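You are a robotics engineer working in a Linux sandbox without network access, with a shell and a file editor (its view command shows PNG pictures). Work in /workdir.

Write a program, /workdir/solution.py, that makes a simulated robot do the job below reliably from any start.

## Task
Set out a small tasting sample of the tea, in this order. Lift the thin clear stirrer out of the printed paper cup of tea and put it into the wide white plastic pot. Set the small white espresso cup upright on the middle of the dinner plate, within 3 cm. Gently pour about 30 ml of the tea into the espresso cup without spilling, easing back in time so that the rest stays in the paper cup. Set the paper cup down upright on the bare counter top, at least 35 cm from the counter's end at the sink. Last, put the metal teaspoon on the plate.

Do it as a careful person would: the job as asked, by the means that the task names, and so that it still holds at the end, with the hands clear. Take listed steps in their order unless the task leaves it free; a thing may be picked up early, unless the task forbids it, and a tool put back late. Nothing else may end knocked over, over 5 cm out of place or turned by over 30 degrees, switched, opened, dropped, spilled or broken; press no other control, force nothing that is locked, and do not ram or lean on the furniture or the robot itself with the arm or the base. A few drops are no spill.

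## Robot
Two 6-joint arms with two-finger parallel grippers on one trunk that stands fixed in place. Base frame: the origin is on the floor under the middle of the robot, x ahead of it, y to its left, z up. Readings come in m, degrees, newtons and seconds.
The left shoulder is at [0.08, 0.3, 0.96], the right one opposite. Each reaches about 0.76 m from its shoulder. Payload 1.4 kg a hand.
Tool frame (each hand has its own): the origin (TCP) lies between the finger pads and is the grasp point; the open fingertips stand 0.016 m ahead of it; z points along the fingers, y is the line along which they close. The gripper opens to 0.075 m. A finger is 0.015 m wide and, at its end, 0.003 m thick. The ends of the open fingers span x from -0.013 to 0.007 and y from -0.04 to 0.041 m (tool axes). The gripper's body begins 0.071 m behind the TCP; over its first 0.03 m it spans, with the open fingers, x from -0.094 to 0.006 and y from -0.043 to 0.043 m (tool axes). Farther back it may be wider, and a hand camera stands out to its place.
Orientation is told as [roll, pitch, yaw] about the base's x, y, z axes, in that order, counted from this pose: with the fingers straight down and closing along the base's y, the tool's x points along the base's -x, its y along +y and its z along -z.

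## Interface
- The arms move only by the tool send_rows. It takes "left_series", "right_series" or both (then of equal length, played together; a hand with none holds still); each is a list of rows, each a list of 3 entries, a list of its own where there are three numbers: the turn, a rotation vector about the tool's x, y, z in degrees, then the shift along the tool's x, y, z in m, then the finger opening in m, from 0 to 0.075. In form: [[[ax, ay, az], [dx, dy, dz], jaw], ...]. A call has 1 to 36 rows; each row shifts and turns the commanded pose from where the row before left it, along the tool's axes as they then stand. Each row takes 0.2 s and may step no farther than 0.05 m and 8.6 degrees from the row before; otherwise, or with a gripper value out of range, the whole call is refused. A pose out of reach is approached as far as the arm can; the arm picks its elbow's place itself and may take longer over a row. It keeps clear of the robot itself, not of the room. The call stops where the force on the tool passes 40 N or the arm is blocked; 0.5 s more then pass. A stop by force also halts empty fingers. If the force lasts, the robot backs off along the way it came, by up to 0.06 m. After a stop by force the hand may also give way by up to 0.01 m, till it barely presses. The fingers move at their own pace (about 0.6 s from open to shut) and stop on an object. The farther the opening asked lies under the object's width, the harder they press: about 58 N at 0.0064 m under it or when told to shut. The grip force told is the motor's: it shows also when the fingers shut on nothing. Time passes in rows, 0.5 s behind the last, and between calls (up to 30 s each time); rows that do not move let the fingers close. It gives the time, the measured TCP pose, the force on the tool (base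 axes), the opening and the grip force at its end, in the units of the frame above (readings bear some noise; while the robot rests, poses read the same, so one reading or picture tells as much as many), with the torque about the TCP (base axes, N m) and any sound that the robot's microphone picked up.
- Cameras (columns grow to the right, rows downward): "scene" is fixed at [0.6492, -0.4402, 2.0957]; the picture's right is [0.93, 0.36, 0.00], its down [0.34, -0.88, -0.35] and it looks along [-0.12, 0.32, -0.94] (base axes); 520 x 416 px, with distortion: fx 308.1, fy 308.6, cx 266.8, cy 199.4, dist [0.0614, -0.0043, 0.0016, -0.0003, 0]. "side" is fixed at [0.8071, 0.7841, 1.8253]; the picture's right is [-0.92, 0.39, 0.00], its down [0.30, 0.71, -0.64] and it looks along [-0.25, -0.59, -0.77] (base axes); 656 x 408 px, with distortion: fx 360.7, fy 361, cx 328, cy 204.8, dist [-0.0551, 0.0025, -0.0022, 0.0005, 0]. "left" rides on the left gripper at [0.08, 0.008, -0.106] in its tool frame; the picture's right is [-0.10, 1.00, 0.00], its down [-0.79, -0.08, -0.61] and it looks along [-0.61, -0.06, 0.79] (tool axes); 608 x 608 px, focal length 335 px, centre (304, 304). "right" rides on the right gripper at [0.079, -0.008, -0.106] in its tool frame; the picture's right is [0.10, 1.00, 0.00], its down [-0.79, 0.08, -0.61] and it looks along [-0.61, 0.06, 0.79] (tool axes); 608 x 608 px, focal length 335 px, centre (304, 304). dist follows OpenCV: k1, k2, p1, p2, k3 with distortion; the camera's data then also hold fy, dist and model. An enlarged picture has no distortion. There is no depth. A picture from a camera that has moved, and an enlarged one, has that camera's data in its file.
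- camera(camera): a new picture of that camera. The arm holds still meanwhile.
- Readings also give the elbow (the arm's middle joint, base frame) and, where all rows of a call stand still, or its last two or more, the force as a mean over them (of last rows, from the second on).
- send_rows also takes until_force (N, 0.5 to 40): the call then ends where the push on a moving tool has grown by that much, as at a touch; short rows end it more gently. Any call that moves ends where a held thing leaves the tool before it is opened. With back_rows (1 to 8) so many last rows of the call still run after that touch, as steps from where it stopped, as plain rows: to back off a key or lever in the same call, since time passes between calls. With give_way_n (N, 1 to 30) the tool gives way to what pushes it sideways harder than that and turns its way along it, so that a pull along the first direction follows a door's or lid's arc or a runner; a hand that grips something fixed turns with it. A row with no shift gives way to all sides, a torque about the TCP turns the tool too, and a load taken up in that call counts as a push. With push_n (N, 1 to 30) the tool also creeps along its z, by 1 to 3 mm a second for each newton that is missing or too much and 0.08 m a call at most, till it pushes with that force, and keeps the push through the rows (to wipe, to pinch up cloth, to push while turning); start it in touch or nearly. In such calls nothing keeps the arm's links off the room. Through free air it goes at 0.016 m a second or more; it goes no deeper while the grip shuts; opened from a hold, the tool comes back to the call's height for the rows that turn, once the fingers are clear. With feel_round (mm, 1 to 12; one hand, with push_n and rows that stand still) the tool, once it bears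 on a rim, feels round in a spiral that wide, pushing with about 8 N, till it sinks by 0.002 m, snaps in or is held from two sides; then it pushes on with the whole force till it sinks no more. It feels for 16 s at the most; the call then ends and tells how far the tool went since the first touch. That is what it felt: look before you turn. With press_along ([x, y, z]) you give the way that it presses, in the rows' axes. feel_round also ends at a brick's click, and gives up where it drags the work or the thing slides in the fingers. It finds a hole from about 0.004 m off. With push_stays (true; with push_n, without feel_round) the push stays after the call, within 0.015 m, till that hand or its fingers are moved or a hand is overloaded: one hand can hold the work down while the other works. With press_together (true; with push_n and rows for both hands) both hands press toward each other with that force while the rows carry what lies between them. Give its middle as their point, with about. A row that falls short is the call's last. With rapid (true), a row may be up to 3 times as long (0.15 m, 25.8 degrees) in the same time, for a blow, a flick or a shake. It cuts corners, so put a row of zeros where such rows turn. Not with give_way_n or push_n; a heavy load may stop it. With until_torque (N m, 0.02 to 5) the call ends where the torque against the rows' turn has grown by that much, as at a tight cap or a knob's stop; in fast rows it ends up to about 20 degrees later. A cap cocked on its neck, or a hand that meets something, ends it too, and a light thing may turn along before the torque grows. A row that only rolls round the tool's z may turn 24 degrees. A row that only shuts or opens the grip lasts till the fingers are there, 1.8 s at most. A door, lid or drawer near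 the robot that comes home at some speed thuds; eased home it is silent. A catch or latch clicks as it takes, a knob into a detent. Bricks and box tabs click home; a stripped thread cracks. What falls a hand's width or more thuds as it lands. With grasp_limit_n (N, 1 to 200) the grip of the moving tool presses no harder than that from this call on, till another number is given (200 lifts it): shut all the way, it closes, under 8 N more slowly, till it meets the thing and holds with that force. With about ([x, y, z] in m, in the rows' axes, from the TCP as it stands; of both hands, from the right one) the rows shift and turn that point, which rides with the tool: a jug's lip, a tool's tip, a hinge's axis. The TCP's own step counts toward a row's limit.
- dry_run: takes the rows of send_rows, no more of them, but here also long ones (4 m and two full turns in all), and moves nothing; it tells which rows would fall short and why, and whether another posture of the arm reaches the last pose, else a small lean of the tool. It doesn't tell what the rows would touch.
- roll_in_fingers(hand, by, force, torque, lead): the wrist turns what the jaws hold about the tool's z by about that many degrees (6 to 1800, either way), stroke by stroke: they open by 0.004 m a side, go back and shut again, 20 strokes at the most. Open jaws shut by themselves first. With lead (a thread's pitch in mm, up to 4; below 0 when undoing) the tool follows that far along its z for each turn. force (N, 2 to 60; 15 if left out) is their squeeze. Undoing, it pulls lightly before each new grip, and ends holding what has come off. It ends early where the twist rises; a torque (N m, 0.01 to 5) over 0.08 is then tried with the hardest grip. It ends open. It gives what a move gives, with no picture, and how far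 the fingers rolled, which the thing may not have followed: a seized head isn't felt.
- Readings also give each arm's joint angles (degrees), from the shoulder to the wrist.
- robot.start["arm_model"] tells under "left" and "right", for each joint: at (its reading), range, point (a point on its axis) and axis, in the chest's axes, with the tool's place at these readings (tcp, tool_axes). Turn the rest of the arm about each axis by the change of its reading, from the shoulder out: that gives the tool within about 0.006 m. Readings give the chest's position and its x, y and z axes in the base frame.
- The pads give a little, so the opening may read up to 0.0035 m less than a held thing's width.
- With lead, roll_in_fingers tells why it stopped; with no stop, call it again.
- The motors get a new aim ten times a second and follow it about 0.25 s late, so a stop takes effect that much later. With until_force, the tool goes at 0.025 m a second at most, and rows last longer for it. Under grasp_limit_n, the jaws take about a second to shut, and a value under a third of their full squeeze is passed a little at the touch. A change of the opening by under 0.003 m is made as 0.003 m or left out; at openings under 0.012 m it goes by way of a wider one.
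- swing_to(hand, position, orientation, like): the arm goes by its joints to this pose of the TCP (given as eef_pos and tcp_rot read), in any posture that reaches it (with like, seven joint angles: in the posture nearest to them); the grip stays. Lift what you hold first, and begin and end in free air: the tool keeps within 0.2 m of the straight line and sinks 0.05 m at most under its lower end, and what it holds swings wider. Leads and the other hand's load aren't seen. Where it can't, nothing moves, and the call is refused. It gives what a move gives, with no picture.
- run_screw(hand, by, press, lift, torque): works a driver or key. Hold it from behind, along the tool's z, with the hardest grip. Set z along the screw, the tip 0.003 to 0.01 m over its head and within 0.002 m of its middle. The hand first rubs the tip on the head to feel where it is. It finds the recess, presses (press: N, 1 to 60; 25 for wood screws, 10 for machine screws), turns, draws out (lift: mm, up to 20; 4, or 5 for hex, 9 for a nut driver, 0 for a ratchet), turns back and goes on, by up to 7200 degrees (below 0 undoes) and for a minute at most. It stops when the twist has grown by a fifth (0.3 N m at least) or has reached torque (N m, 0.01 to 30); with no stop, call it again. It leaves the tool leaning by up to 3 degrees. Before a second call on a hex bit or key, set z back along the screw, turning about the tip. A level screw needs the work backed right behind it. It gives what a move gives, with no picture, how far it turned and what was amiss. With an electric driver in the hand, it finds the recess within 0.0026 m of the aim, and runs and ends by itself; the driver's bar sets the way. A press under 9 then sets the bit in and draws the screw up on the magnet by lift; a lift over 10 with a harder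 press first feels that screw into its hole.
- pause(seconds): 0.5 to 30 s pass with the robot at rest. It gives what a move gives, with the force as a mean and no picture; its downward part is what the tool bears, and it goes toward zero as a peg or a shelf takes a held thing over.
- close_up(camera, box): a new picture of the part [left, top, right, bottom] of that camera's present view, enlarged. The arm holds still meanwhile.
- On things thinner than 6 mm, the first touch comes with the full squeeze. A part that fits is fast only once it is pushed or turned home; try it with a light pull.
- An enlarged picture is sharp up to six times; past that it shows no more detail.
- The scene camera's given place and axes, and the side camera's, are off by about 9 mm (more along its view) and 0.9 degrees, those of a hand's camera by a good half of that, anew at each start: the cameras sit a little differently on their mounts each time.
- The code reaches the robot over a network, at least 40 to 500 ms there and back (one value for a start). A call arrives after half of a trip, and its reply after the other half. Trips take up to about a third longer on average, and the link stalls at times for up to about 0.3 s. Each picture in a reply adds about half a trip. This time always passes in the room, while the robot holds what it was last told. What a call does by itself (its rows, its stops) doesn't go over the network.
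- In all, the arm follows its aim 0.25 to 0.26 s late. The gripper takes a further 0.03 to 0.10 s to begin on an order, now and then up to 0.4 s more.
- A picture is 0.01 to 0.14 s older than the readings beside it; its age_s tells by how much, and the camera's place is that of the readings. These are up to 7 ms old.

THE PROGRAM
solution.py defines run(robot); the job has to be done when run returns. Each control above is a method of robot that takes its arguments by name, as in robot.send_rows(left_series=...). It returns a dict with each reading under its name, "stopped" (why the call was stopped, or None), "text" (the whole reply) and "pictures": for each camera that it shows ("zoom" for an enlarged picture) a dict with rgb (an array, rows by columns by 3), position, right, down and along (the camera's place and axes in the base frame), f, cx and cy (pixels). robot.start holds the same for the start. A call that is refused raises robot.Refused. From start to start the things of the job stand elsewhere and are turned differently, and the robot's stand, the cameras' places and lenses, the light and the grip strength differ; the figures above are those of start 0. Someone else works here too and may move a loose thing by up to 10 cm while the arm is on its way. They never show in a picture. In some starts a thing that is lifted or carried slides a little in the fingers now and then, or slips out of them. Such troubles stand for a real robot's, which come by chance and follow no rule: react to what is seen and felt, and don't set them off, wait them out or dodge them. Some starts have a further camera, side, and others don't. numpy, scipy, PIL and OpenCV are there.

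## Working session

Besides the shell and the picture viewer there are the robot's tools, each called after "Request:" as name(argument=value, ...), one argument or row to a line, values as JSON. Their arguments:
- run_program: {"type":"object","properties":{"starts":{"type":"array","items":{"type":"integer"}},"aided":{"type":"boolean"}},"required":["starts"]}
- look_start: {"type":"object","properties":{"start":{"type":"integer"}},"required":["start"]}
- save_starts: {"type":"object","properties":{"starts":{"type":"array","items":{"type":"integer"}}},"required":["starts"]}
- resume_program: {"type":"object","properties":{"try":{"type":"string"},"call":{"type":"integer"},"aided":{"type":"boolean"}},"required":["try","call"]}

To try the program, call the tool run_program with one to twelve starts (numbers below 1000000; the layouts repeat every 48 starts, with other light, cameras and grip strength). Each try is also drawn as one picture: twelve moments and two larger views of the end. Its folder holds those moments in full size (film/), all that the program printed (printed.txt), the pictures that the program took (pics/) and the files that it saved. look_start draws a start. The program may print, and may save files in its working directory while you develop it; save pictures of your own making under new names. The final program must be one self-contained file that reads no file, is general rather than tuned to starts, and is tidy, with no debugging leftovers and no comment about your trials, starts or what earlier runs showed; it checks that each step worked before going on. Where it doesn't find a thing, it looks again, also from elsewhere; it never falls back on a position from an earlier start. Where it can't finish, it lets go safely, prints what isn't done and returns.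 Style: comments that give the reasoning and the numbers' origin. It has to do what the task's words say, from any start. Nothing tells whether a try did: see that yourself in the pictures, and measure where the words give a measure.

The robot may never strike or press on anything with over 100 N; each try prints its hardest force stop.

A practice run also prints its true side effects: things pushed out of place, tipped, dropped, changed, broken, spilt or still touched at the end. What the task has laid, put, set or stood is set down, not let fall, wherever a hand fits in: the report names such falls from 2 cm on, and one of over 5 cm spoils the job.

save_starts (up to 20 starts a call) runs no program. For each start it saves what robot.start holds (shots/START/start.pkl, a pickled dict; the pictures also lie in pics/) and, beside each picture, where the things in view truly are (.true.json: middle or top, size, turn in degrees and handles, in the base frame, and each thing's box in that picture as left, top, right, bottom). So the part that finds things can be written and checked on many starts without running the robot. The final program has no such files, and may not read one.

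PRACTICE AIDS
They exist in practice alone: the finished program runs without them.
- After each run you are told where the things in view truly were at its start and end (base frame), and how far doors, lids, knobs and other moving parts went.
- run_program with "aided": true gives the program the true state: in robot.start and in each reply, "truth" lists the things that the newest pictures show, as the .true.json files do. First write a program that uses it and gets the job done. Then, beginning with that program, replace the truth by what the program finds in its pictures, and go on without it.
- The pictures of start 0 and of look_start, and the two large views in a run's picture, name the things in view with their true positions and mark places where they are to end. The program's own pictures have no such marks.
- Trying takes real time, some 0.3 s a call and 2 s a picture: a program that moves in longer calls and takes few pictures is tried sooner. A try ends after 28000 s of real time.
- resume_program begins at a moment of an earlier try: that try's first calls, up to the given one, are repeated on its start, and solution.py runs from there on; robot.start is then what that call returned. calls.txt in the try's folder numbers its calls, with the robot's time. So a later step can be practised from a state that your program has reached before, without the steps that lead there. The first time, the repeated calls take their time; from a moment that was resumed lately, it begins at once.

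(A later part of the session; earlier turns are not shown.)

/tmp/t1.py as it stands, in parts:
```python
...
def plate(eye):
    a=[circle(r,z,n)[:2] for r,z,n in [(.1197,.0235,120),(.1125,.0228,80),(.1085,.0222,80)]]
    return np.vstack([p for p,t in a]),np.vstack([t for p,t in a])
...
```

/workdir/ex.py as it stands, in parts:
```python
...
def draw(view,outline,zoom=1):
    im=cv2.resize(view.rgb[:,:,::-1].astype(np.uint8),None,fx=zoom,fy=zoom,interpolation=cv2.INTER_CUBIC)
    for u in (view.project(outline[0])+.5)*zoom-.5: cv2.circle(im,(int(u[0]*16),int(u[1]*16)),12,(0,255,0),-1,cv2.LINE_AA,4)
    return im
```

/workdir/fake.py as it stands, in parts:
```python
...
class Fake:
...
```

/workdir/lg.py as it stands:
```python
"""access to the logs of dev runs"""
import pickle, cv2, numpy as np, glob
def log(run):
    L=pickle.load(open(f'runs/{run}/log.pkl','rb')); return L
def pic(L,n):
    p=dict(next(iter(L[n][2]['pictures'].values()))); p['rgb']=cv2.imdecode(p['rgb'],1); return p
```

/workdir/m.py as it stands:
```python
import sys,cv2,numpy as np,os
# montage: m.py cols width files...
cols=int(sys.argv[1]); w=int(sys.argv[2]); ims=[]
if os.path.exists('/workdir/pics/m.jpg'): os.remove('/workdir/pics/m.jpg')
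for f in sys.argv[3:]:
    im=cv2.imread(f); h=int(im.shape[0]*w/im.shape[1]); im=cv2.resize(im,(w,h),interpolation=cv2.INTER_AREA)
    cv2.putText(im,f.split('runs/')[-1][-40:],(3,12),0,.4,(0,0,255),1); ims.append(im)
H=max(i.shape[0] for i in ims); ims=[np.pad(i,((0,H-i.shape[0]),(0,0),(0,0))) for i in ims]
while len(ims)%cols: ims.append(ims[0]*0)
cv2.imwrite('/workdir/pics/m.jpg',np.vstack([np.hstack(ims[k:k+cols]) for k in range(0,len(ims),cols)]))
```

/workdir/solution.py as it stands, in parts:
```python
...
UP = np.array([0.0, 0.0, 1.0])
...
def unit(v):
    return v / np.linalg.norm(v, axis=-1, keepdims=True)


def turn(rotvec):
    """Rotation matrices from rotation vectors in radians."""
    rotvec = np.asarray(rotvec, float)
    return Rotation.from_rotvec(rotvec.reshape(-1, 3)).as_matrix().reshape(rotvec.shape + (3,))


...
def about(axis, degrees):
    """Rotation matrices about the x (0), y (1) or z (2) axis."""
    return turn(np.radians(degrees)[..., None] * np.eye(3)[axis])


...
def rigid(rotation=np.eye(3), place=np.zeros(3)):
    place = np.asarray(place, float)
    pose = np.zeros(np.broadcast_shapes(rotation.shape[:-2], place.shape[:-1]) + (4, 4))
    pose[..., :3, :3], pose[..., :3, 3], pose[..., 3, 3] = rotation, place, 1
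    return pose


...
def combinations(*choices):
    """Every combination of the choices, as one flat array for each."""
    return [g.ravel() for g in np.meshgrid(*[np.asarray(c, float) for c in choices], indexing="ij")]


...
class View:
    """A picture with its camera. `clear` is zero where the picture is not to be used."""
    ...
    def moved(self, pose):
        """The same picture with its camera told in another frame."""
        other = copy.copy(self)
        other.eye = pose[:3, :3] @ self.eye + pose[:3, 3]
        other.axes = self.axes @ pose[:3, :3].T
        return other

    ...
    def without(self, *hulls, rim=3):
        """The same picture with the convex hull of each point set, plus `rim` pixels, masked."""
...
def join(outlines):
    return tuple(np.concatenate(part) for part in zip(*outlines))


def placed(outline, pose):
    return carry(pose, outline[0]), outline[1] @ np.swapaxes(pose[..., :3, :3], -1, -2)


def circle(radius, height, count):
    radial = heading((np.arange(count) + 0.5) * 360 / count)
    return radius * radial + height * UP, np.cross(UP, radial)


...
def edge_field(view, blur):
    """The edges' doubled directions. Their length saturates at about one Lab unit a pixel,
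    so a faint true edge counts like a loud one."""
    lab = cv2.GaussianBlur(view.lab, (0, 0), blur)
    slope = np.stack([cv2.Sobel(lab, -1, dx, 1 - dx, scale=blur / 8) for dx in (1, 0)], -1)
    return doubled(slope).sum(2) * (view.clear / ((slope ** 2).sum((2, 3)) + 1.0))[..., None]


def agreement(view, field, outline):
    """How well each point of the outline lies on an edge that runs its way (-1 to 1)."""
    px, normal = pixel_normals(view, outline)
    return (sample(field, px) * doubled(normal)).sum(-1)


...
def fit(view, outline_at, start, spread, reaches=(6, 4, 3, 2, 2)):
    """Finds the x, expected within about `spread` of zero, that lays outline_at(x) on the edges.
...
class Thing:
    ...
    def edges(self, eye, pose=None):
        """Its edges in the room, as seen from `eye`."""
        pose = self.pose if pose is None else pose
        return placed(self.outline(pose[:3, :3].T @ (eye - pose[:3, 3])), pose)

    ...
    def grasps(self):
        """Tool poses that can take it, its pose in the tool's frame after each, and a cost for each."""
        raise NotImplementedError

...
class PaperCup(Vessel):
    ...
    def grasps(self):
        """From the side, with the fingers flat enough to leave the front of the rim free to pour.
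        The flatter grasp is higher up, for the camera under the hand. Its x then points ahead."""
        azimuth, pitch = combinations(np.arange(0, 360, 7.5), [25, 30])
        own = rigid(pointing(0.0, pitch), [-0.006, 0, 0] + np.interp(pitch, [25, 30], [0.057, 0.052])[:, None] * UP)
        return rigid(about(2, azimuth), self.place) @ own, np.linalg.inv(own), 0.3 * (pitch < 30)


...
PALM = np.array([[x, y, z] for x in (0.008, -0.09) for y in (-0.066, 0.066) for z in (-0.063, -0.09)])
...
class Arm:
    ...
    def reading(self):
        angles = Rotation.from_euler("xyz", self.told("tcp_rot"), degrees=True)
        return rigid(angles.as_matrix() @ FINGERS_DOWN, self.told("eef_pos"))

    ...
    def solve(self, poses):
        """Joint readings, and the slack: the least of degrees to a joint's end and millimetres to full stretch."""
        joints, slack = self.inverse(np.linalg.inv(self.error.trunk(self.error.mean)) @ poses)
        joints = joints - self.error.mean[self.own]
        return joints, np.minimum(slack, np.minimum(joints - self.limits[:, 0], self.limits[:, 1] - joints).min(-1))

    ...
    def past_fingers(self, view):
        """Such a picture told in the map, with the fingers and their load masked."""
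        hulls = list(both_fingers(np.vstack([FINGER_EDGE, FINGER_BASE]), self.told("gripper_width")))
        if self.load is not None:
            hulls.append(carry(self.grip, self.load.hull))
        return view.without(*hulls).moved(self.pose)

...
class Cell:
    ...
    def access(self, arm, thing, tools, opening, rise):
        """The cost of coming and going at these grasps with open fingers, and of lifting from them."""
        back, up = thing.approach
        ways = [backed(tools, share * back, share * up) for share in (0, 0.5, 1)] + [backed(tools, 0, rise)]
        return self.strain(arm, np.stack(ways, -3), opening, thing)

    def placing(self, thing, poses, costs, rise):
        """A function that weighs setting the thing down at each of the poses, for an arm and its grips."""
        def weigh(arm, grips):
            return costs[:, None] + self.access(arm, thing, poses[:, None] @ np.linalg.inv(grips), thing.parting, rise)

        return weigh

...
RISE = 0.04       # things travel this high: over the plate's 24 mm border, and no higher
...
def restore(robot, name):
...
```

View /workdir/pics/m.jpg

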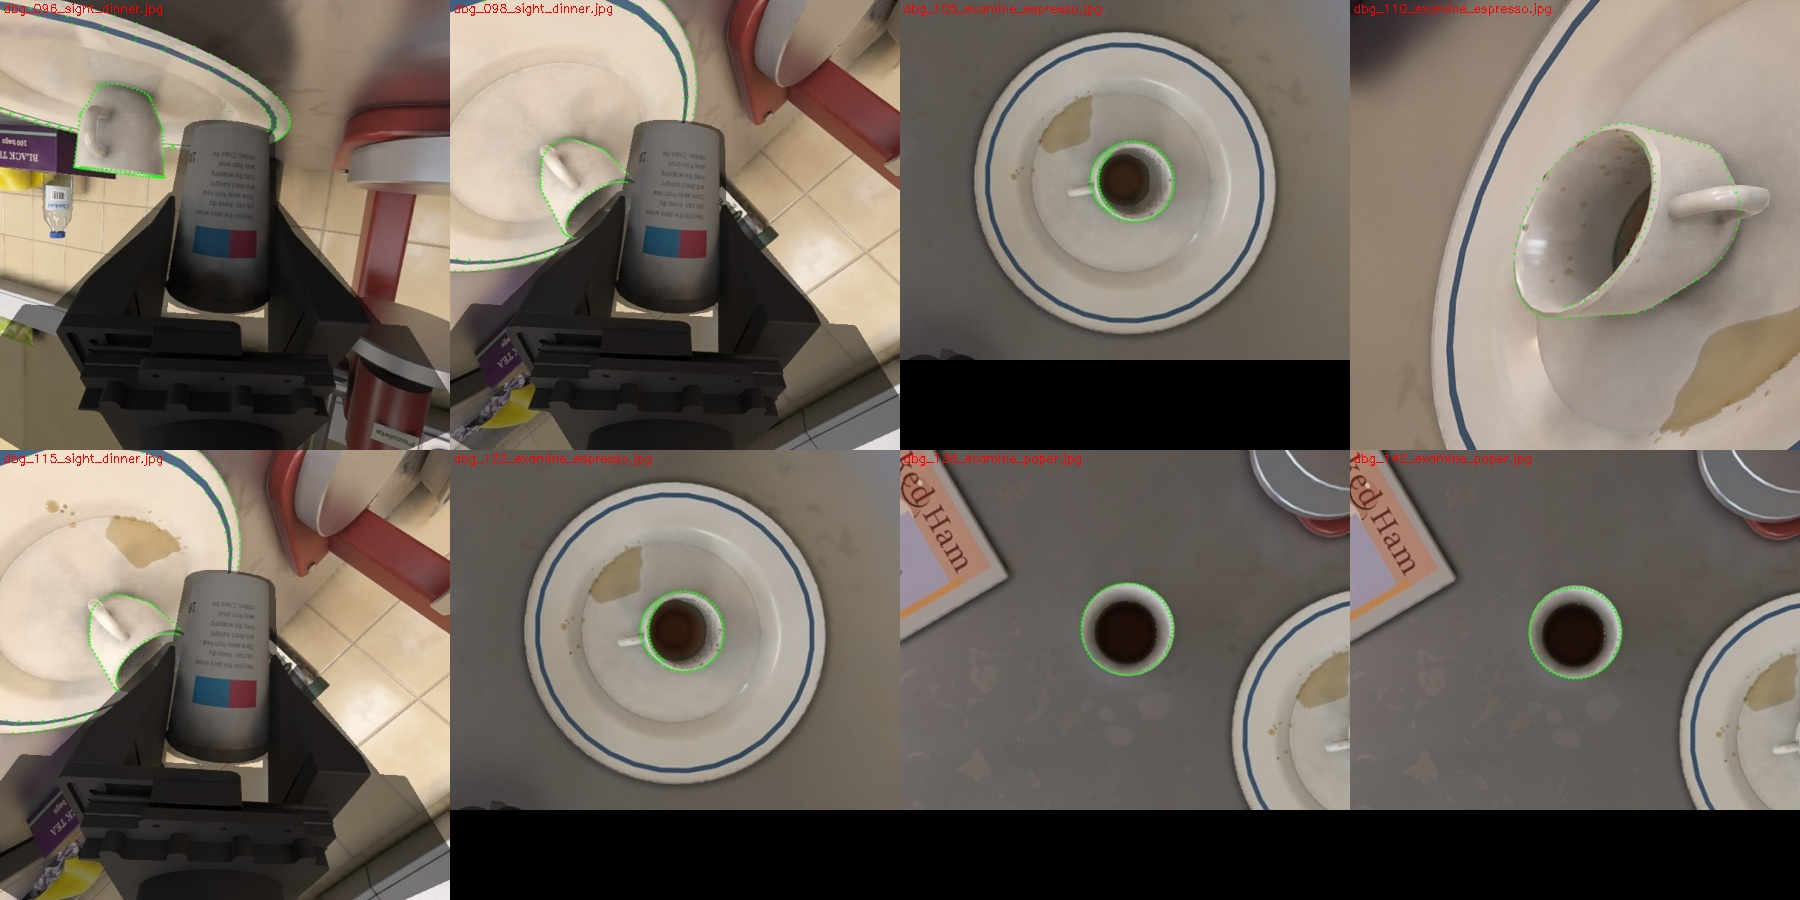

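```bash
cd /workdir && ls runs/020_start4/state*; cat > t.py <<'EOF'
import fake,numpy as np,glob
import solution as S
from solution import *
print=S._print
j=S.restore(fake.Fake(4),sorted(glob.glob('runs/020_start4/state*'))[1])
print(j.misreading.mean.round(3), j.plate.place, j.espresso.place)
arm=j.arms[1]
to_arm=(arm.root-j.plate.place)*[1,1,0]; print(np.linalg.norm(to_arm), np.linalg.norm((arm.root+j.misreading.mean[:3]-j.plate.place)[:2]))
tools,grips,costs=j.espresso.grasps()
for a in j.arms:
    c=j.access(a,j.espresso,tools,.075,RISE); print(a.side,np.isfinite(c).sum(),c.min())
c=j.access(arm,j.espresso,tools,.075,RISE)
for short in (0,.005,.01,.015,.02):
    ang=np.arange(0,360,6.); poses=rigid(about(2,ang),j.plate.place+.005*UP+short*unit(to_arm))
    T=poses[:,None]@np.linalg.inv(grips); sl=arm.solve(T)[1]
    w=j.placing(j.espresso,poses,0*ang,RISE)(arm,grips)
    print(short,'slack',sl.max().round(1),'with pick',sl[:,np.isfinite(c)].max().round(1),'cost',w.min().round(2),(w+c).min().round(2))
EOF
python t.py; python m.py 4 450 runs/020_start21/dbg_052_sight* runs/020_start41/dbg_064_sight* runs/020_start41/dbg_071_sight* runs/020_start22/dbg_054_sight*; sed -n 65,122p runs/020_start41/trace.txt | cut -c1-200; sed -n 65,72p runs/020_start21/trace.txt | cut -c1-200; grep "examine espresso" runs/020_start2[12]/trace.txt | cut -c1-100 | head -20
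```

```text
runs/020_start4/state_023.pkl
runs/020_start4/state_052.pkl
runs/020_start4/state_058.pkl
runs/020_start4/state_064.pkl
runs/020_start4/state_070.pkl
runs/020_start4/state_076.pkl
runs/020_start4/state_082.pkl
[-0.002  0.017  0.002 -0.211 -0.128  0.144  0.108  0.05   0.05  -0.287  2.306 -0.153  0.     0.     0.     0.     0.     0.   ] [0.77626877 0.19848043 0.85      ] [0.47903648 0.06727851 0.85      ]
0.7236963867836419 0.7283881772985656
right 43 0.05069357293118921
left 45 0.03799024865689825
0 slack -6.3 with pick -6.3 cost inf inf
0.005 slack -1.3 with pick -1.3 cost inf inf
0.01 slack 3.6 with pick 3.6 cost inf inf
0.015 slack 8.5 with pick 8.5 cost inf inf
0.02 slack 13.4 with pick 13.4 cost 1.32 1.64
  plan espresso cup right 0.91 az 16.0 pitch 32.0
50 t=66.4 r 15 [ 0.3793 -0.3583  0.9914] [-3.3, -60.4, 18.3] F [2.1, -2.4, 2.4] w 0.075 0.0 
  51 sight espresso cup ok {'espresso': 0.93, 'dinner': 0.84, 'paper': 0.83} z 1.2 change [-0.7 -1.8  0.6] [-0.3 -0.2 -0.3] off [-16.   0. -11.]
52 t=68.7 r 7 [ 0.4158 -0.3496  0.9341] [-3.5, -61.1, 19.4] F [-1.7, -0.8, 1.5] w 0.075 0.0 
  53 sight espresso cup ok {'espresso': 0.86, 'dinner': 0.78, 'paper': 0.84} z 1.0 change [ 0.9  0.1 -0.5] [-0.3 -0.1 -0.1] off [-15.   0. -12.]
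54 t=71.0 r 7 [ 0.4544 -0.3364  0.8922] [-1.8, -60.6, 18.0] F [-3.7, 0.2, 0.3] w 0.075 0.0 
  55 sight espresso cup ok {'espresso': 0.85, 'dinner': 0.79, 'plastic': 0.96} z 0.6 change [-0.9 -1.  -0.3] [0. 0. 0.] off [-16.  -1. -12.]
56 t=72.6 r 3 [ 0.4617 -0.3364  0.8967] [-2.2, -61.3, 18.6] F [-5.0, 0.6, 0.6] w 0.075 0.0 
57 t=73.8 r 3 [ 0.4617 -0.3364  0.8963] [-2.2, -61.3, 18.5] F [-0.6, -0.5, 2.0] w 0.075 0.1 
58 t=75.6 r 1 [ 0.4604 -0.3361  0.8952] [-1.8, -60.9, 18.2] F [-3.2, 0.2, 0.6] w 0.0604 15.1 
59 t=77.4 r 6 [ 0.4536 -0.3348  0.9207] [0.4, -58.8, 16.1] F [1.2, -1.1, -6.2] w 0.0604 16.0 
  60 grip espresso cup 0.83 [ 0.2 -0.3 -0.4] [-0.   0.4  0.1]
61 t=81.1 r 12 [ 0.6672 -0.2675  0.9429] [1.5, -59.9, -0.7] F [1.2, 0.0, -1.1] w 0.0604 16.2 
  62 grip espresso cup 0.85 [-0.   1.  -0.2] [ 0.   0.1 -0.1]
  62 sight dinner plate ok {'dinner': 0.97} z 1.5 change [ 0.1 -0.5 -3.9] [0.  0.4 0.1] off [-16.  -5. -14.]
63 t=83.4 r 6 [ 0.7338 -0.2658  0.927 ] [1.5, -59.9, -0.8] F [-15.0, -0.8, -3.9] w 0.0604 15.8 
  64 grip espresso cup 0.76 [ 0.4 -0.8  0.4] [-0.1  0.   0.3]
  64 sight dinner plate FAIL {'dinner': 0.34} z 3.9 change [-2.6  2.8 -7.6] [0.2 1.  0.1] off [-18.  -2. -21.]
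While trying to set the espresso cup on the plate: the dinner plate is no longer where it was.
65 t=85.5 r 6 [ 0.7296 -0.2644  0.9339] [1.4, -59.3, -0.6] F [11.0, 0.5, 0.1] w 0.0604 16.0 
66 t=88.2 r 10 [ 0.5815 -0.3593  0.9291] [0.7, -56.7, -9.6] F [7.1, 0.1, -1.2] w 0.0604 15.7 
  67 examine dinner plate 1.0 [ 0.7525 -0.2653  0.85  ] 0.0
  map tea None sample 0.0 handle -158.0 front/end 0.293 -0.700 real 373
68 t=90.9 r 9 [ 0.6646 -0.2677  0.945 ] [1.3, -60.7, -0.7] F [-6.7, 0.2, -2.3] w 0.0604 16.3 
  69 grip espresso cup 0.86 [-0.4 -0.  -0.2] [ 0.2 -0.2 -0.3]
  69 sight dinner plate ok {'dinner': 0.97} z 0.2 change [-0.1 -0.8  0.4] [ 0.1 -0.  -0.1] off [-16.  -6. -13.]
70 t=93.2 r 6 [ 0.7353 -0.2657  0.9296] [1.5, -60.0, -0.8] F [-15.9, -1.7, -3.6] w 0.0604 15.8 
  71 grip espresso cup 0.82 [0.7 0.1 0.4] [-0.2  0.3  0.3]
  71 sight dinner plate FAIL {'dinner': 0.1} z 0.6 change [ 0.6 -0.3  1.2] [-0.  -0.2  0. ] off [-15.  -6. -12.]
While trying to set the espresso cup on the plate: the dinner plate is no longer where it was.
72 t=95.3 r 6 [ 0.7288 -0.265   0.9367] [1.3, -59.1, -0.5] F [10.5, 0.6, 0.8] w 0.0604 16.1 
73 t=98.0 r 9 [ 0.5999 -0.3615  0.931 ] [1.0, -56.5, -9.9] F [-0.7, 0.1, -2.6] w 0.0604 15.7 
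  74 examine dinner plate 1.0 [ 0.7525 -0.2653  0.85  ] 0.0
  map tea None sample 0.0 handle -158.0 front/end 0.293 -0.700 real 405
75 t=100.7 r 9 [ 0.6622 -0.2659  0.9419] [1.5, -60.0, -0.8] F [-4.0, -0.8, -0.7] w 0.0604 15.6 
  76 grip espresso cup 0.88 [-0.9 -0.  -0.1] [ 0.2 -0.1 -0.3]
  76 sight dinner plate ok {'dinner': 0.98} z 0.1 change [ 0.1 -0.   0.1] [-0.  0.  0.] off [-16.  -6. -13.]
77 t=102.9 r 6 [ 0.7328 -0.264   0.9273] [1.6, -60.2, -1.0] F [-15.1, 0.4, -3.8] w 0.0604 15.5 
  78 grip espresso cup 0.82 [ 0.5  0.1 -0.1] [-0.   0.1  0. ]
  78 sight dinner plate ok {'dinner': 0.95} z 2.2 change [-2.1  2.2 -4.1] [-0.   0.6 -0.2] off [-18.  -3. -17.]
79 t=104.6 r 4 [ 0.7429 -0.2648  0.9483] [2.3, -63.5, -0.9] F [-2.5, 1.1, -0.3] w 0.0604 16.0 
80 t=105.8 r 3 [ 0.7387 -0.2657  0.9292] [2.0, -61.4, -0.6] F [-15.2, 0.0, -3.6] w 0.0604 15.8 
81 t=107.6 r 6 [ 0.7422 -0.265   0.8973] [2.2, -62.9, -0.9] F [8.9, 1.1, 0.4] w 0.0604 15.8 
82 t=108.8 r 3 [ 0.7423 -0.2636  0.8976] [2.3, -63.5, -0.9] F [16.2, 1.2, 0.5] w 0.0604 15.6 
83 t=109.9 r 1 [ 0.7404 -0.2644  0.8973] [2.3, -62.9, -0.9] F [-2.4, 0.4, 0.0] w 0.075 0.0 
84 t=111.9 r 7 [ 0.6953 -0.265   0.9201] [2.0, -61.3, -0.5] F [12.7, 0.3, -0.5] w 0.075 0.1 
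85 t=113.5 r 5 [ 0.6853 -0.2651  0.9927] [1.9, -60.7, -0.3] F [-3.3, -0.2, -3.1] w 0.075 0.0 
86 t=118.1 r 20 [ 0.1765 -0.6114  1.078 ] [1.0, -29.8, -70.1] F [1.1, -2.5, 1.8] w 0.075 0.1 
  87 examine dinner plate 1.0 [ 0.7525 -0.2653  0.85  ] 0.0
  88 examine plastic pot 0.96 [ 0.6384 -0.5492  0.85  ] 0.0
  89 examine paper cup 0.94 [ 0.5282 -0.5011  0.85  ] 0.0
  90 examine espresso cup 0.77 [ 0.7452 -0.2656  0.855 ] -174.0
  91 examine teaspoon 0.58 [ 0.4394 -0.5948  0.85  ] 93.0
  92 stirrer in paper cup -1.32 lean 90.0 25.0
  92 stirrer in plastic pot 46.38 lean 59.0 53.0
  map tea None sample 0.0 handle -174.0 front/end 0.293 -0.700 real 462
  92 lookout [  0.44   0.48  -0.48   1.05  51.08 -64.54]
93 t=124.6 r 17 [ 0.4785 -0.4843  1.0532] [-42.2, -15.2, 51.9] F [-2.7, 0.8, 0.1] w 0.075 0.1 
  plan espresso cup right 0.97 az 52.0 pitch 32.0
49 t=73.2 r 19 [ 0.3959 -0.218   0.9924] [0.0, -56.8, 51.3] F [1.3, -1.3, 2.4] w 0.0745 0.0 
  50 sight espresso cup ok {'espresso': 0.87, 'dinner': 0.89} z 1.0 change [2.2 1.6 1.2] [-0.1 -0.5 -0. ] off [ -9. -13.   8.]
51 t=75.9 r 7 [ 0.4188 -0.1845  0.933 ] [0.9, -56.9, 51.4] F [-4.4, -0.5, -0.2] w 0.0745 0.0 
  52 sight espresso cup FAIL {'espresso': 0.34, 'dinner': 0.23} z 0.8 change [ 0.  -0.   0.9] [ 0.1  0.1 -0.1] off [ -9. -12.   9.]
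While trying to set the espresso cup on the plate: the espresso cup is no longer where it was.
53 t=78.5 r 7 [ 0.3903 -0.2201  0.9612] [2.2, -55.9, 50.0] F [0.1, 0.9, -2.1] w 0.0745 0.2 
54 t=80.0 r 4 [ 0.3834 -0.2283  0.9938] [3.0, -55.3, 49.1] F [-0.3, 2.9, -3.4] w 0.0745 0.0 
runs/020_start21/trace.txt:  14 examine espresso cup 0.94 [ 0.4493 -0.145   0.85  ] 0.0
runs/020_start21/trace.txt:  46 examine espresso cup 0.94 [ 0.4492 -0.1449  0.85  ] 88.0
runs/020_start21/trace.txt:  59 examine espresso cup 0.17 [ 0.4645 -0.1575  0.85  ] 88.0
runs/020_start21/trace.txt:  62 examine espresso cup 0.93 [ 0.4969 -0.2252  0.85  ] 0.0
runs/020_start21/trace.txt:  88 examine espresso cup 0.74 [ 0.7147 -0.1553  0.855 ] 54.0
runs/020_start21/trace.txt:  114 examine espresso cup 0.73 [ 0.7149 -0.1552  0.855 ] 54.0
runs/020_start21/trace.txt:  117 examine espresso cup 0.74 [ 0.7128 -0.1551  0.855 ] 60.0
runs/020_start21/trace.txt:  129 examine espresso cup 0.74 [ 0.7149 -0.1551  0.855 ] 60.0
runs/020_start21/trace.txt:  132 examine espresso cup 0.85 [ 0.7137 -0.1556  0.855 ] 60.0
runs/020_start21/trace.txt:  146 examine espresso cup 0.78 [ 0.7148 -0.1552  0.855 ] 60.0
runs/020_start21/trace.txt:  174 examine espresso cup 0.79 [ 0.7148 -0.1552  0.855 ] 60.0
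runs/020_start22/trace.txt:  15 examine espresso cup 0.99 [ 0.3924 -0.2663  0.85  ] 0.0
runs/020_start22/trace.txt:  48 examine espresso cup 0.98 [ 0.3924 -0.2664  0.85  ] -6.0
runs/020_start22/trace.txt:  61 examine espresso cup 0.15 [ 0.4032 -0.2697  0.85  ] -6.0
runs/020_start22/trace.txt:  64 examine espresso cup 0.94 [ 0.3566 -0.302   0.85  ] 0.0
runs/020_start22/trace.txt:  90 examine espresso cup 0.81 [ 0.6945 -0.2963  0.855 ] 6.0
runs/020_start22/trace.txt:  118 examine espresso cup 0.81 [ 0.6945 -0.2964  0.855 ] 6.0
runs/020_start22/trace.txt:  121 examine espresso cup 0.85 [ 0.6941 -0.2965  0.855 ] 6.0
runs/020_start22/trace.txt:  133 examine espresso cup 0.83 [ 0.6945 -0.2963  0.855 ] 6.0
runs/020_start22/trace.txt:  136 examine espresso cup 0.83 [ 0.6939 -0.2961  0.855 ] 6.0
```

View /workdir/pics/m.jpg

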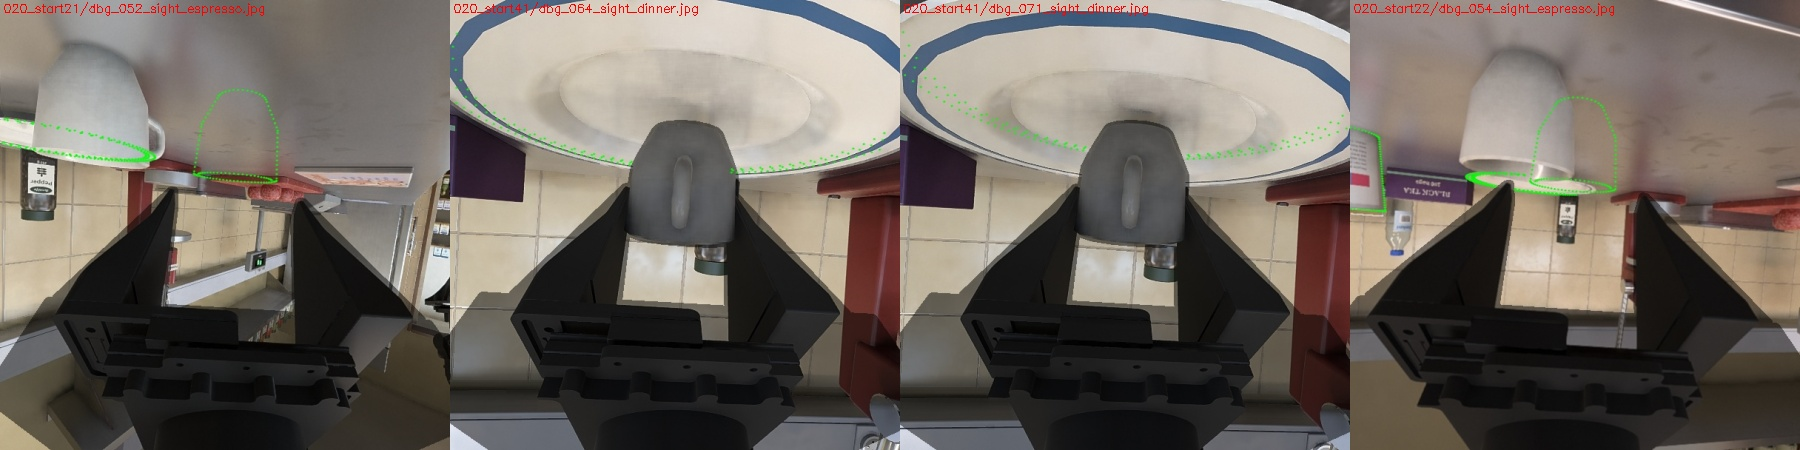

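```bash
cd /workdir && cat > t.py <<'EOF'
import fake,numpy as np,glob,lg,cv2
import solution as S
from solution import *
from ex import draw
print=S._print
L=lg.log('020_start41')
j=S.restore(fake.Fake(41),'runs/020_start41/state_068.pkl'); arm=j.arms[0]; ims=[]
for n in (62,64,69,71,76,78):
    j.readings=L[n][3]; p=lg.pic(L,n); v=View(p).moved(np.linalg.inv(arm.reading()))
    print(n,(v.eye*1000).round(1),v.axes[2].round(3),p.get('age_s'),L[n][3]['right_joint angles'],L[n][2].keys())
    v=v.moved(arm.mount).moved(arm.pose)
    if n in (64,71,78): ims.append(draw(v,j.plate.edges(v.eye)))
print(L[70][2]['text'])
cv2.imwrite('pics/m.jpg',np.hstack(ims)[:330])
EOF
python t.py
```

```text
62 [  79.    -6.8 -107.4] [-0.609  0.062  0.791] 0.027 [3.8, 40.5, 0.0, 74.6, 5.0, 92.4, 2.3] dict_keys(['stopped', 'taken', 'pictures'])
64 [  79.3   -7.4 -107.4] [-0.608  0.06   0.792] 0.033 [3.7, 62.1, 0.0, 38.0, 20.0, 92.3, 2.2] dict_keys(['stopped', 'taken', 'pictures'])
69 [  79.1   -7.2 -107.2] [-0.609  0.059  0.791] 0.024 [4.0, 39.1, 0.0, 76.2, 4.1, 92.8, 2.3] dict_keys(['stopped', 'taken', 'pictures'])
71 [  79.5   -7.3 -107.3] [-0.606  0.06   0.793] 0.041 [3.7, 62.9, 0.0, 36.2, 21.0, 92.4, 2.3] dict_keys(['stopped', 'taken', 'pictures'])
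76 [  78.9   -7.3 -107.2] [-0.609  0.06   0.791] 0.025 [4.2, 39.2, 0.0, 76.3, 4.6, 92.8, 2.5] dict_keys(['stopped', 'taken', 'pictures'])
78 [  79.3   -7.2 -107.5] [-0.607  0.059  0.792] 0.022 [4.0, 61.2, 0.0, 39.9, 18.7, 92.7, 2.5] dict_keys(['stopped', 'taken', 'pictures'])
time_s: 93.2
left_eef_pos: [0.1729, 0.6102, 1.0805]
left_tcp_rot: [0.1, -24.4, 70.1]
left_contact_force: [0.9, 0.8, 0.7]
left_ft_torque: [-0.01, 0.0, 0.0]
left_gripper_width: 0.075
left_gripper_force: 0.1
left_joint angles: [-69.9, 3.6, 0.0, 78.2, 73.7, 90.2, 0.2]
left_elbow: [0.0729, 0.3351, 1.2229]
right_eef_pos: [0.7512, -0.2602, 0.943]
right_tcp_rot: [1.5, -60.0, -0.8]
right_contact_force: [-15.9, -1.7, -3.6]
right_ft_torque: [0.01, -0.15, -0.01]
right_gripper_width: 0.0604
right_gripper_force: 15.8
right_joint angles: [3.7, 62.9, 0.0, 36.2, 21.0, 92.4, 2.3]
right_elbow: [0.3141, -0.2828, 1.08]
right joints allow a turn about the tool's z of: [110.0, -120.0]
chest position: [0.0001, -0.0001, 0.9601]
chest axes: [[1.0, 0.0, 0.0], [0.0, 1.0, 0.0], [0.0, 0.0, 1.0]]
```

View /workdir/pics/m.jpg

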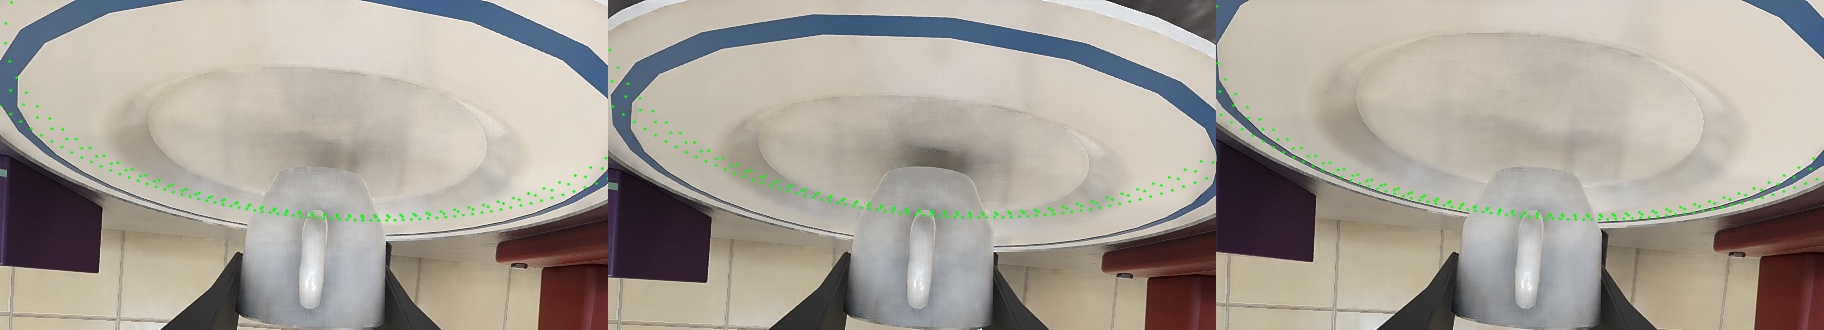

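```bash
cd /workdir && cat > t.py <<'EOF'
import fake,numpy as np,glob,lg,cv2
import solution as S
from solution import *
from ex import draw
print=S._print
L=lg.log('020_start41')
j=S.restore(fake.Fake(41),'runs/020_start41/state_068.pkl'); arm=j.arms[0]; ims=[]
for n in (62,64,69,71,76,78):
    j.readings=L[n][3]; p=lg.pic(L,n); v=View(p).moved(np.linalg.inv(arm.reading()))
    v=arm.past_fingers(v.moved(arm.mount).without(PALM)); P=arm.pose
    o=join([j.plate.edges(v.eye),placed(circle(.072,.005,80),j.plate.pose)])
    keep=(o[0]-v.eye)@v.axes[2]>.03; o=o[0][keep],o[1][keep]
    def at(x): return placed(o,P@np.linalg.inv(rigid(turn(np.radians(x[3:]))@P[:3,:3],P[:3,3]+x[:3])))
    f=edge_field(v,2.); best=[]
    for dx,dz,pt in zip(*combinations(np.arange(-.03,.031,.005),np.arange(-.03,.011,.002),np.arange(-5,5.1,.5))):
        x=np.array([dx,0,dz,0,pt,0]); best.append((agreement(v,f,at(x)).mean(),*x))
    r=fit(v,at,max(best)[1:],[.03,.01,.03,2,5,2],(8,6,4,3,2,2))
    print(n,(r.x[:3]*1000).round(1),r.x[3:].round(2),(r.found.sum()/r.seen.sum()).round(2),L[n][3]['right_joint angles'],L[n][3]['right_contact_force'])
    if n in (64,71,78): ims.append(draw(v,at(r.x)))
cv2.imwrite('pics/m.jpg',np.hstack(ims)[:330])
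EOF
python t.py
```

```text
62 [ 0.  0. -0.] [0.   0.03 0.  ] 0.84 [3.8, 40.5, 0.0, 74.6, 5.0, 92.4, 2.3] [1.2, 0.0, -1.1]
64 [ -8.5   0.  -10.7] [0.23 1.   0.  ] 0.65 [3.7, 62.1, 0.0, 38.0, 20.0, 92.3, 2.2] [-15.0, -0.8, -3.9]
69 [-0.1 -0.8  0.4] [ 0.06 -0.02 -0.05] 0.83 [4.0, 39.1, 0.0, 76.2, 4.1, 92.8, 2.3] [-6.7, 0.2, -2.3]
71 [ -8.7   1.4 -18.3] [-0.17  2.45  0.02] 0.76 [3.7, 62.9, 0.0, 36.2, 21.0, 92.4, 2.3] [-15.9, -1.7, -3.6]
76 [-0.1 -0.9  0.5] [ 0.05  0.01 -0.05] 0.85 [4.2, 39.2, 0.0, 76.3, 4.6, 92.8, 2.5] [-4.0, -0.8, -0.7]
78 [-3.3  1.6 -3.6] [-0.02  0.49  0.02] 0.77 [4.0, 61.2, 0.0, 39.9, 18.7, 92.7, 2.5] [-15.1, 0.4, -3.8]
```

View /workdir/pics/m.jpg

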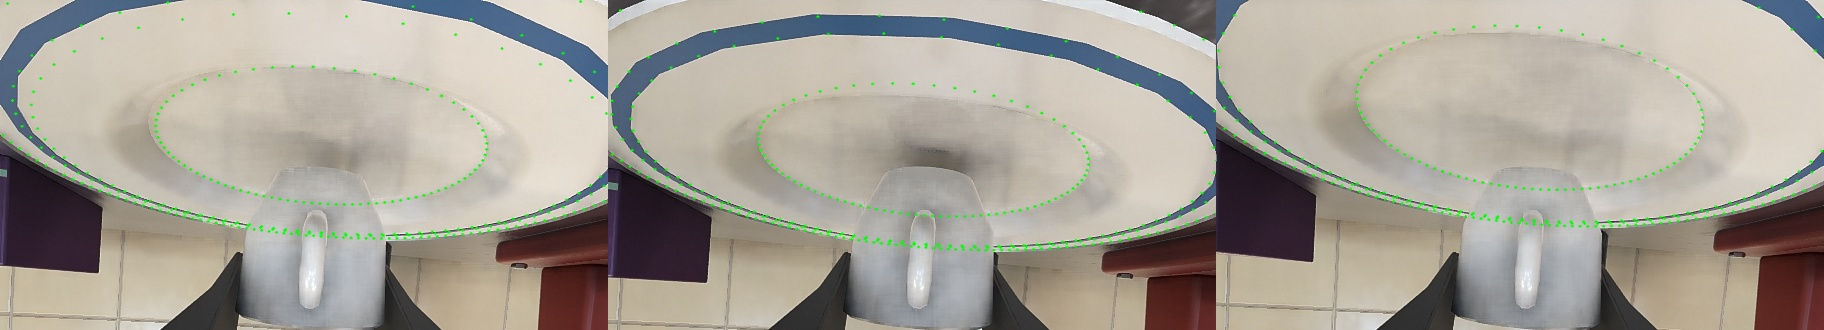

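```bash
cd /workdir && cat > t.py <<'EOF'
import re,glob,lg,numpy as np
for f in sorted(glob.glob('runs/020_*/trace.txt')):
    run=f.split('/')[1]; L=lg.log(run); seen=set()
    for l in open(f):
        m=re.match(r'\s+(\d+) sight (.*) (ok|FAIL) (\{.*\}) z (\S+) change \[(.*?)\] \[(.*?)\]',l)
        if not m: continue
        n=int(m[1]); d=np.array(m[6].split(),float); side=L[n][1]['camera']
        first=side not in seen; seen.add(side)
        J=L[n][3][side+'_joint angles']
        prev=[k for k in range(n) if L[k][0]=='send_rows'][-2]
        if not first and (np.linalg.norm(d)>4.5 or J[3]<48): print(run[4:],n,side[0],m[3],'z',m[5],d,m[7],'J',J[1],J[3],J[4],'from',L[prev][3][side+'_joint angles'][3],'F',L[n][3][side+'_contact_force'],'dt',L[n][2]['taken'],L[n][3]['time_s'])
EOF
python t.py | cut -c1-220; cat runs/020_start41/calls.txt | sed -n 60,84p | tr '\n' ';'
```

```text
start16 61 r ok z 3.1 [-0.7 -7.8 -1.2] -0.8  0.1 -0.5 J 28.5 92.6 1.9 from 127.0 F [-7.9, -1.1, -2.2] dt  73.4
start16 124 l ok z 1.7 [-3.   4.3  2.7] -0.1 -0.6 -0.2 J 32.1 41.0 41.0 from 85.8 F [-6.0, 4.7, -5.2] dt  187.4
start16 149 r ok z 1.6 [4.7 0.3 1.2] -0.2 -0.5  0.  J 18.1 91.6 44.4 from 79.9 F [-7.3, 3.2, -3.0] dt  216.9
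start16 159 r ok z 2.5 [-2.2 -6.7 -0.2] -0.3  0.1 -0.3 J 30.2 85.9 15.2 from 98.2 F [-1.3, -1.2, 0.3] dt  232.1
start21 77 r ok z 0.8 [-0.4  2.1 -0.5] 0.1 0.1 0.  J 61.5 39.4 23.0 from 76.4 F [-8.8, -2.4, -2.1] dt  110.8
start21 107 r ok z 1.0 [-1.2  1.7 -0.9] 0.1 0.1 0.1 J 58.2 43.6 22.7 from 51.0 F [-8.2, -3.5, -1.6] dt  161.8
start21 122 r ok z 0.9 [-0.9  1.6 -1. ] 0.1 0.1 0.1 J 59.4 42.4 21.8 from 51.2 F [-5.0, -1.9, -0.9] dt  203.1
start21 131 l ok z 1.9 [ 3.7 -0.8 -2.9] -0.3  0.3 -0.3 J 42.4 49.0 27.0 from 76.0 F [-7.8, 7.3, -3.5] dt  227.4
start21 162 r ok z 0.8 [-0.5  0.3 -1.1] 0. 0. 0. J 60.4 39.3 32.2 from 74.9 F [-15.0, -4.2, -3.2] dt  282.8
start22 135 l ok z 0.9 [1.7 0.4 0.1]  0.1 -0.1 -0.3 J 38.1 46.5 22.9 from 78.9 F [-8.2, 11.0, -7.3] dt  252.1
start28 86 l ok z 1.8 [3.7 3.2 0.6]  0.2 -0.3  0.1 J 14.5 110.6 -14.5 from 78.2 F [-0.4, 0.9, 2.7] dt  128.5
start28 99 l ok z 0.8 [-1.6  1.3  0.2] -0.  0. -0. J 58.7 41.0 18.9 from 55.1 F [-9.8, 0.6, -2.5] dt  151.2
start28 108 r ok z 0.9 [-1.4 -1.7 -1. ] -0.1  0.1  0.2 J 34.1 44.4 30.1 from 81.1 F [-7.5, -4.6, -5.1] dt  175.6
start28 114 l ok z 0.9 [-1.9 -0.4 -1.1] -0.1  0.2 -0.1 J 59.6 40.0 18.9 from 56.2 F [7.2, 0.6, 0.8] dt  192.3
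start28 123 r ok z 0.3 [ 0.3 -0.5  0.3]  0.  -0.   0.1 J 35.2 42.2 30.9 from 81.0 F [-8.2, -4.5, -5.6] dt  217.2
start28 185 l ok z 1.5 [ 0.2  2.9 -1.6] -0.   0.   0.1 J 56.0 46.3 23.4 from 79.3 F [-13.1, 2.9, -1.6] dt  318.4
start38 62 r ok z 0.6 [-0.5  1.  -0.9] 0.  0.1 0.  J 57.7 45.9 18.0 from 80.5 F [-9.2, -4.5, -1.6] dt  85.3
start38 91 r ok z 1.3 [ 1.7 -2.5 -1.7] -0.2  0.1 -0.2 J 58.0 44.6 18.2 from 120.7 F [6.4, 0.3, 0.7] dt  127.4
start38 93 r ok z 1.1 [-1.4  2.1  0.4]  0.2 -0.   0.1 J 57.7 45.1 17.9 from 44.6 F [-1.8, -0.5, -1.7] dt  132.3
start38 106 r ok z 0.8 [ 0.9 -2.4  0. ] -0.  -0.  -0.1 J 57.1 45.1 17.9 from 67.8 F [3.1, -0.5, 1.6] dt  166.7
start38 108 r ok z 1.0 [-1.2  2.1 -0.1] 0.1 0.  0.1 J 58.0 46.3 15.8 from 45.1 F [3.5, 0.6, 0.3] dt  172.2
start38 150 r ok z 1.2 [-0.4  2.9 -0.5]  0.1 -0.1  0.  J 58.2 42.0 27.7 from 76.7 F [-13.8, -4.8, -2.1] dt  250.5
start41 64 r FAIL z 3.9 [-2.6  2.8 -7.6] 0.2 1.  0.1 J 62.1 38.0 20.0 from 74.6 F [-15.0, -0.8, -3.9] dt  83.4
start41 71 r FAIL z 0.6 [ 0.6 -0.3  1.2] -0.  -0.2  0.  J 62.9 36.2 21.0 from 76.2 F [-15.9, -1.7, -3.6] dt  93.2
start41 78 r ok z 2.2 [-2.1  2.2 -4.1] -0.   0.6 -0.2 J 61.2 39.9 18.7 from 76.3 F [-15.1, 0.4, -3.8] dt  102.9
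start41 108 r ok z 1.1 [ 0.1 -2.1 -1.1] -0.2 -0.1 -0.1 J 60.2 43.2 11.8 from 117.9 F [-4.0, 0.0, -1.1] dt  146.5
start41 110 r ok z 0.4 [-0.9  0.5  0. ]  0.  0. -0. J 58.7 44.2 12.7 from 43.2 F [3.9, -0.2, 1.6] dt  151.4
start41 123 r ok z 0.6 [ 1.1 -0.4  0.1] -0.1 -0.2 -0.  J 60.5 41.8 12.8 from 89.0 F [-6.4, 0.3, -0.4] dt  184.6
start41 125 r ok z 0.5 [-0.4  1.1 -0.1] 0.  0.1 0.1 J 60.3 43.6 11.9 from 41.8 F [-4.1, -0.8, -0.1] dt  190.0
start41 134 l ok z 1.8 [-3.3  5.9 -1.3]  0.3 -0.3 -0.2 J 33.9 45.2 30.0 from 78.5 F [-8.5, 4.5, -5.4] dt  211.4
start41 164 r ok z 2.4 [-0.4 -5.8  1.4]  0.   0.  -0.4 J 37.1 76.6 13.4 from 105.5 F [-4.2, 0.0, 0.1] dt  259.6
start41 166 r ok z 1.4 [-1.8  2.4 -1.4] 0.1 0.1 0.1 J 58.7 40.9 27.6 from 76.6 F [3.4, 0.7, 1.2] dt  261.8
60 77.4 s send_rows;61 77.5 s camera;62 81.1 s send_rows;63 81.2 s camera;64 83.4 s send_rows;65 83.5 s camera;66 85.5 s send_rows;67 88.2 s send_rows;68 88.3 s close_up;69 90.9 s send_rows;70 91.0 s camera;71 93.2 s send_rows;72 93.3 s camera;73 95.3 s send_rows;74 98.0 s send_rows;75 98.1 s close_up;76 100.7 s send_rows;77 100.8 s camera;78 102.9 s send_rows;79 103.0 s camera;80 104.6 s send_rows;81 105.8 s send_rows;82 107.6 s send_rows;83 108.8 s send_rows;84 109.9 s send_rows;
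```

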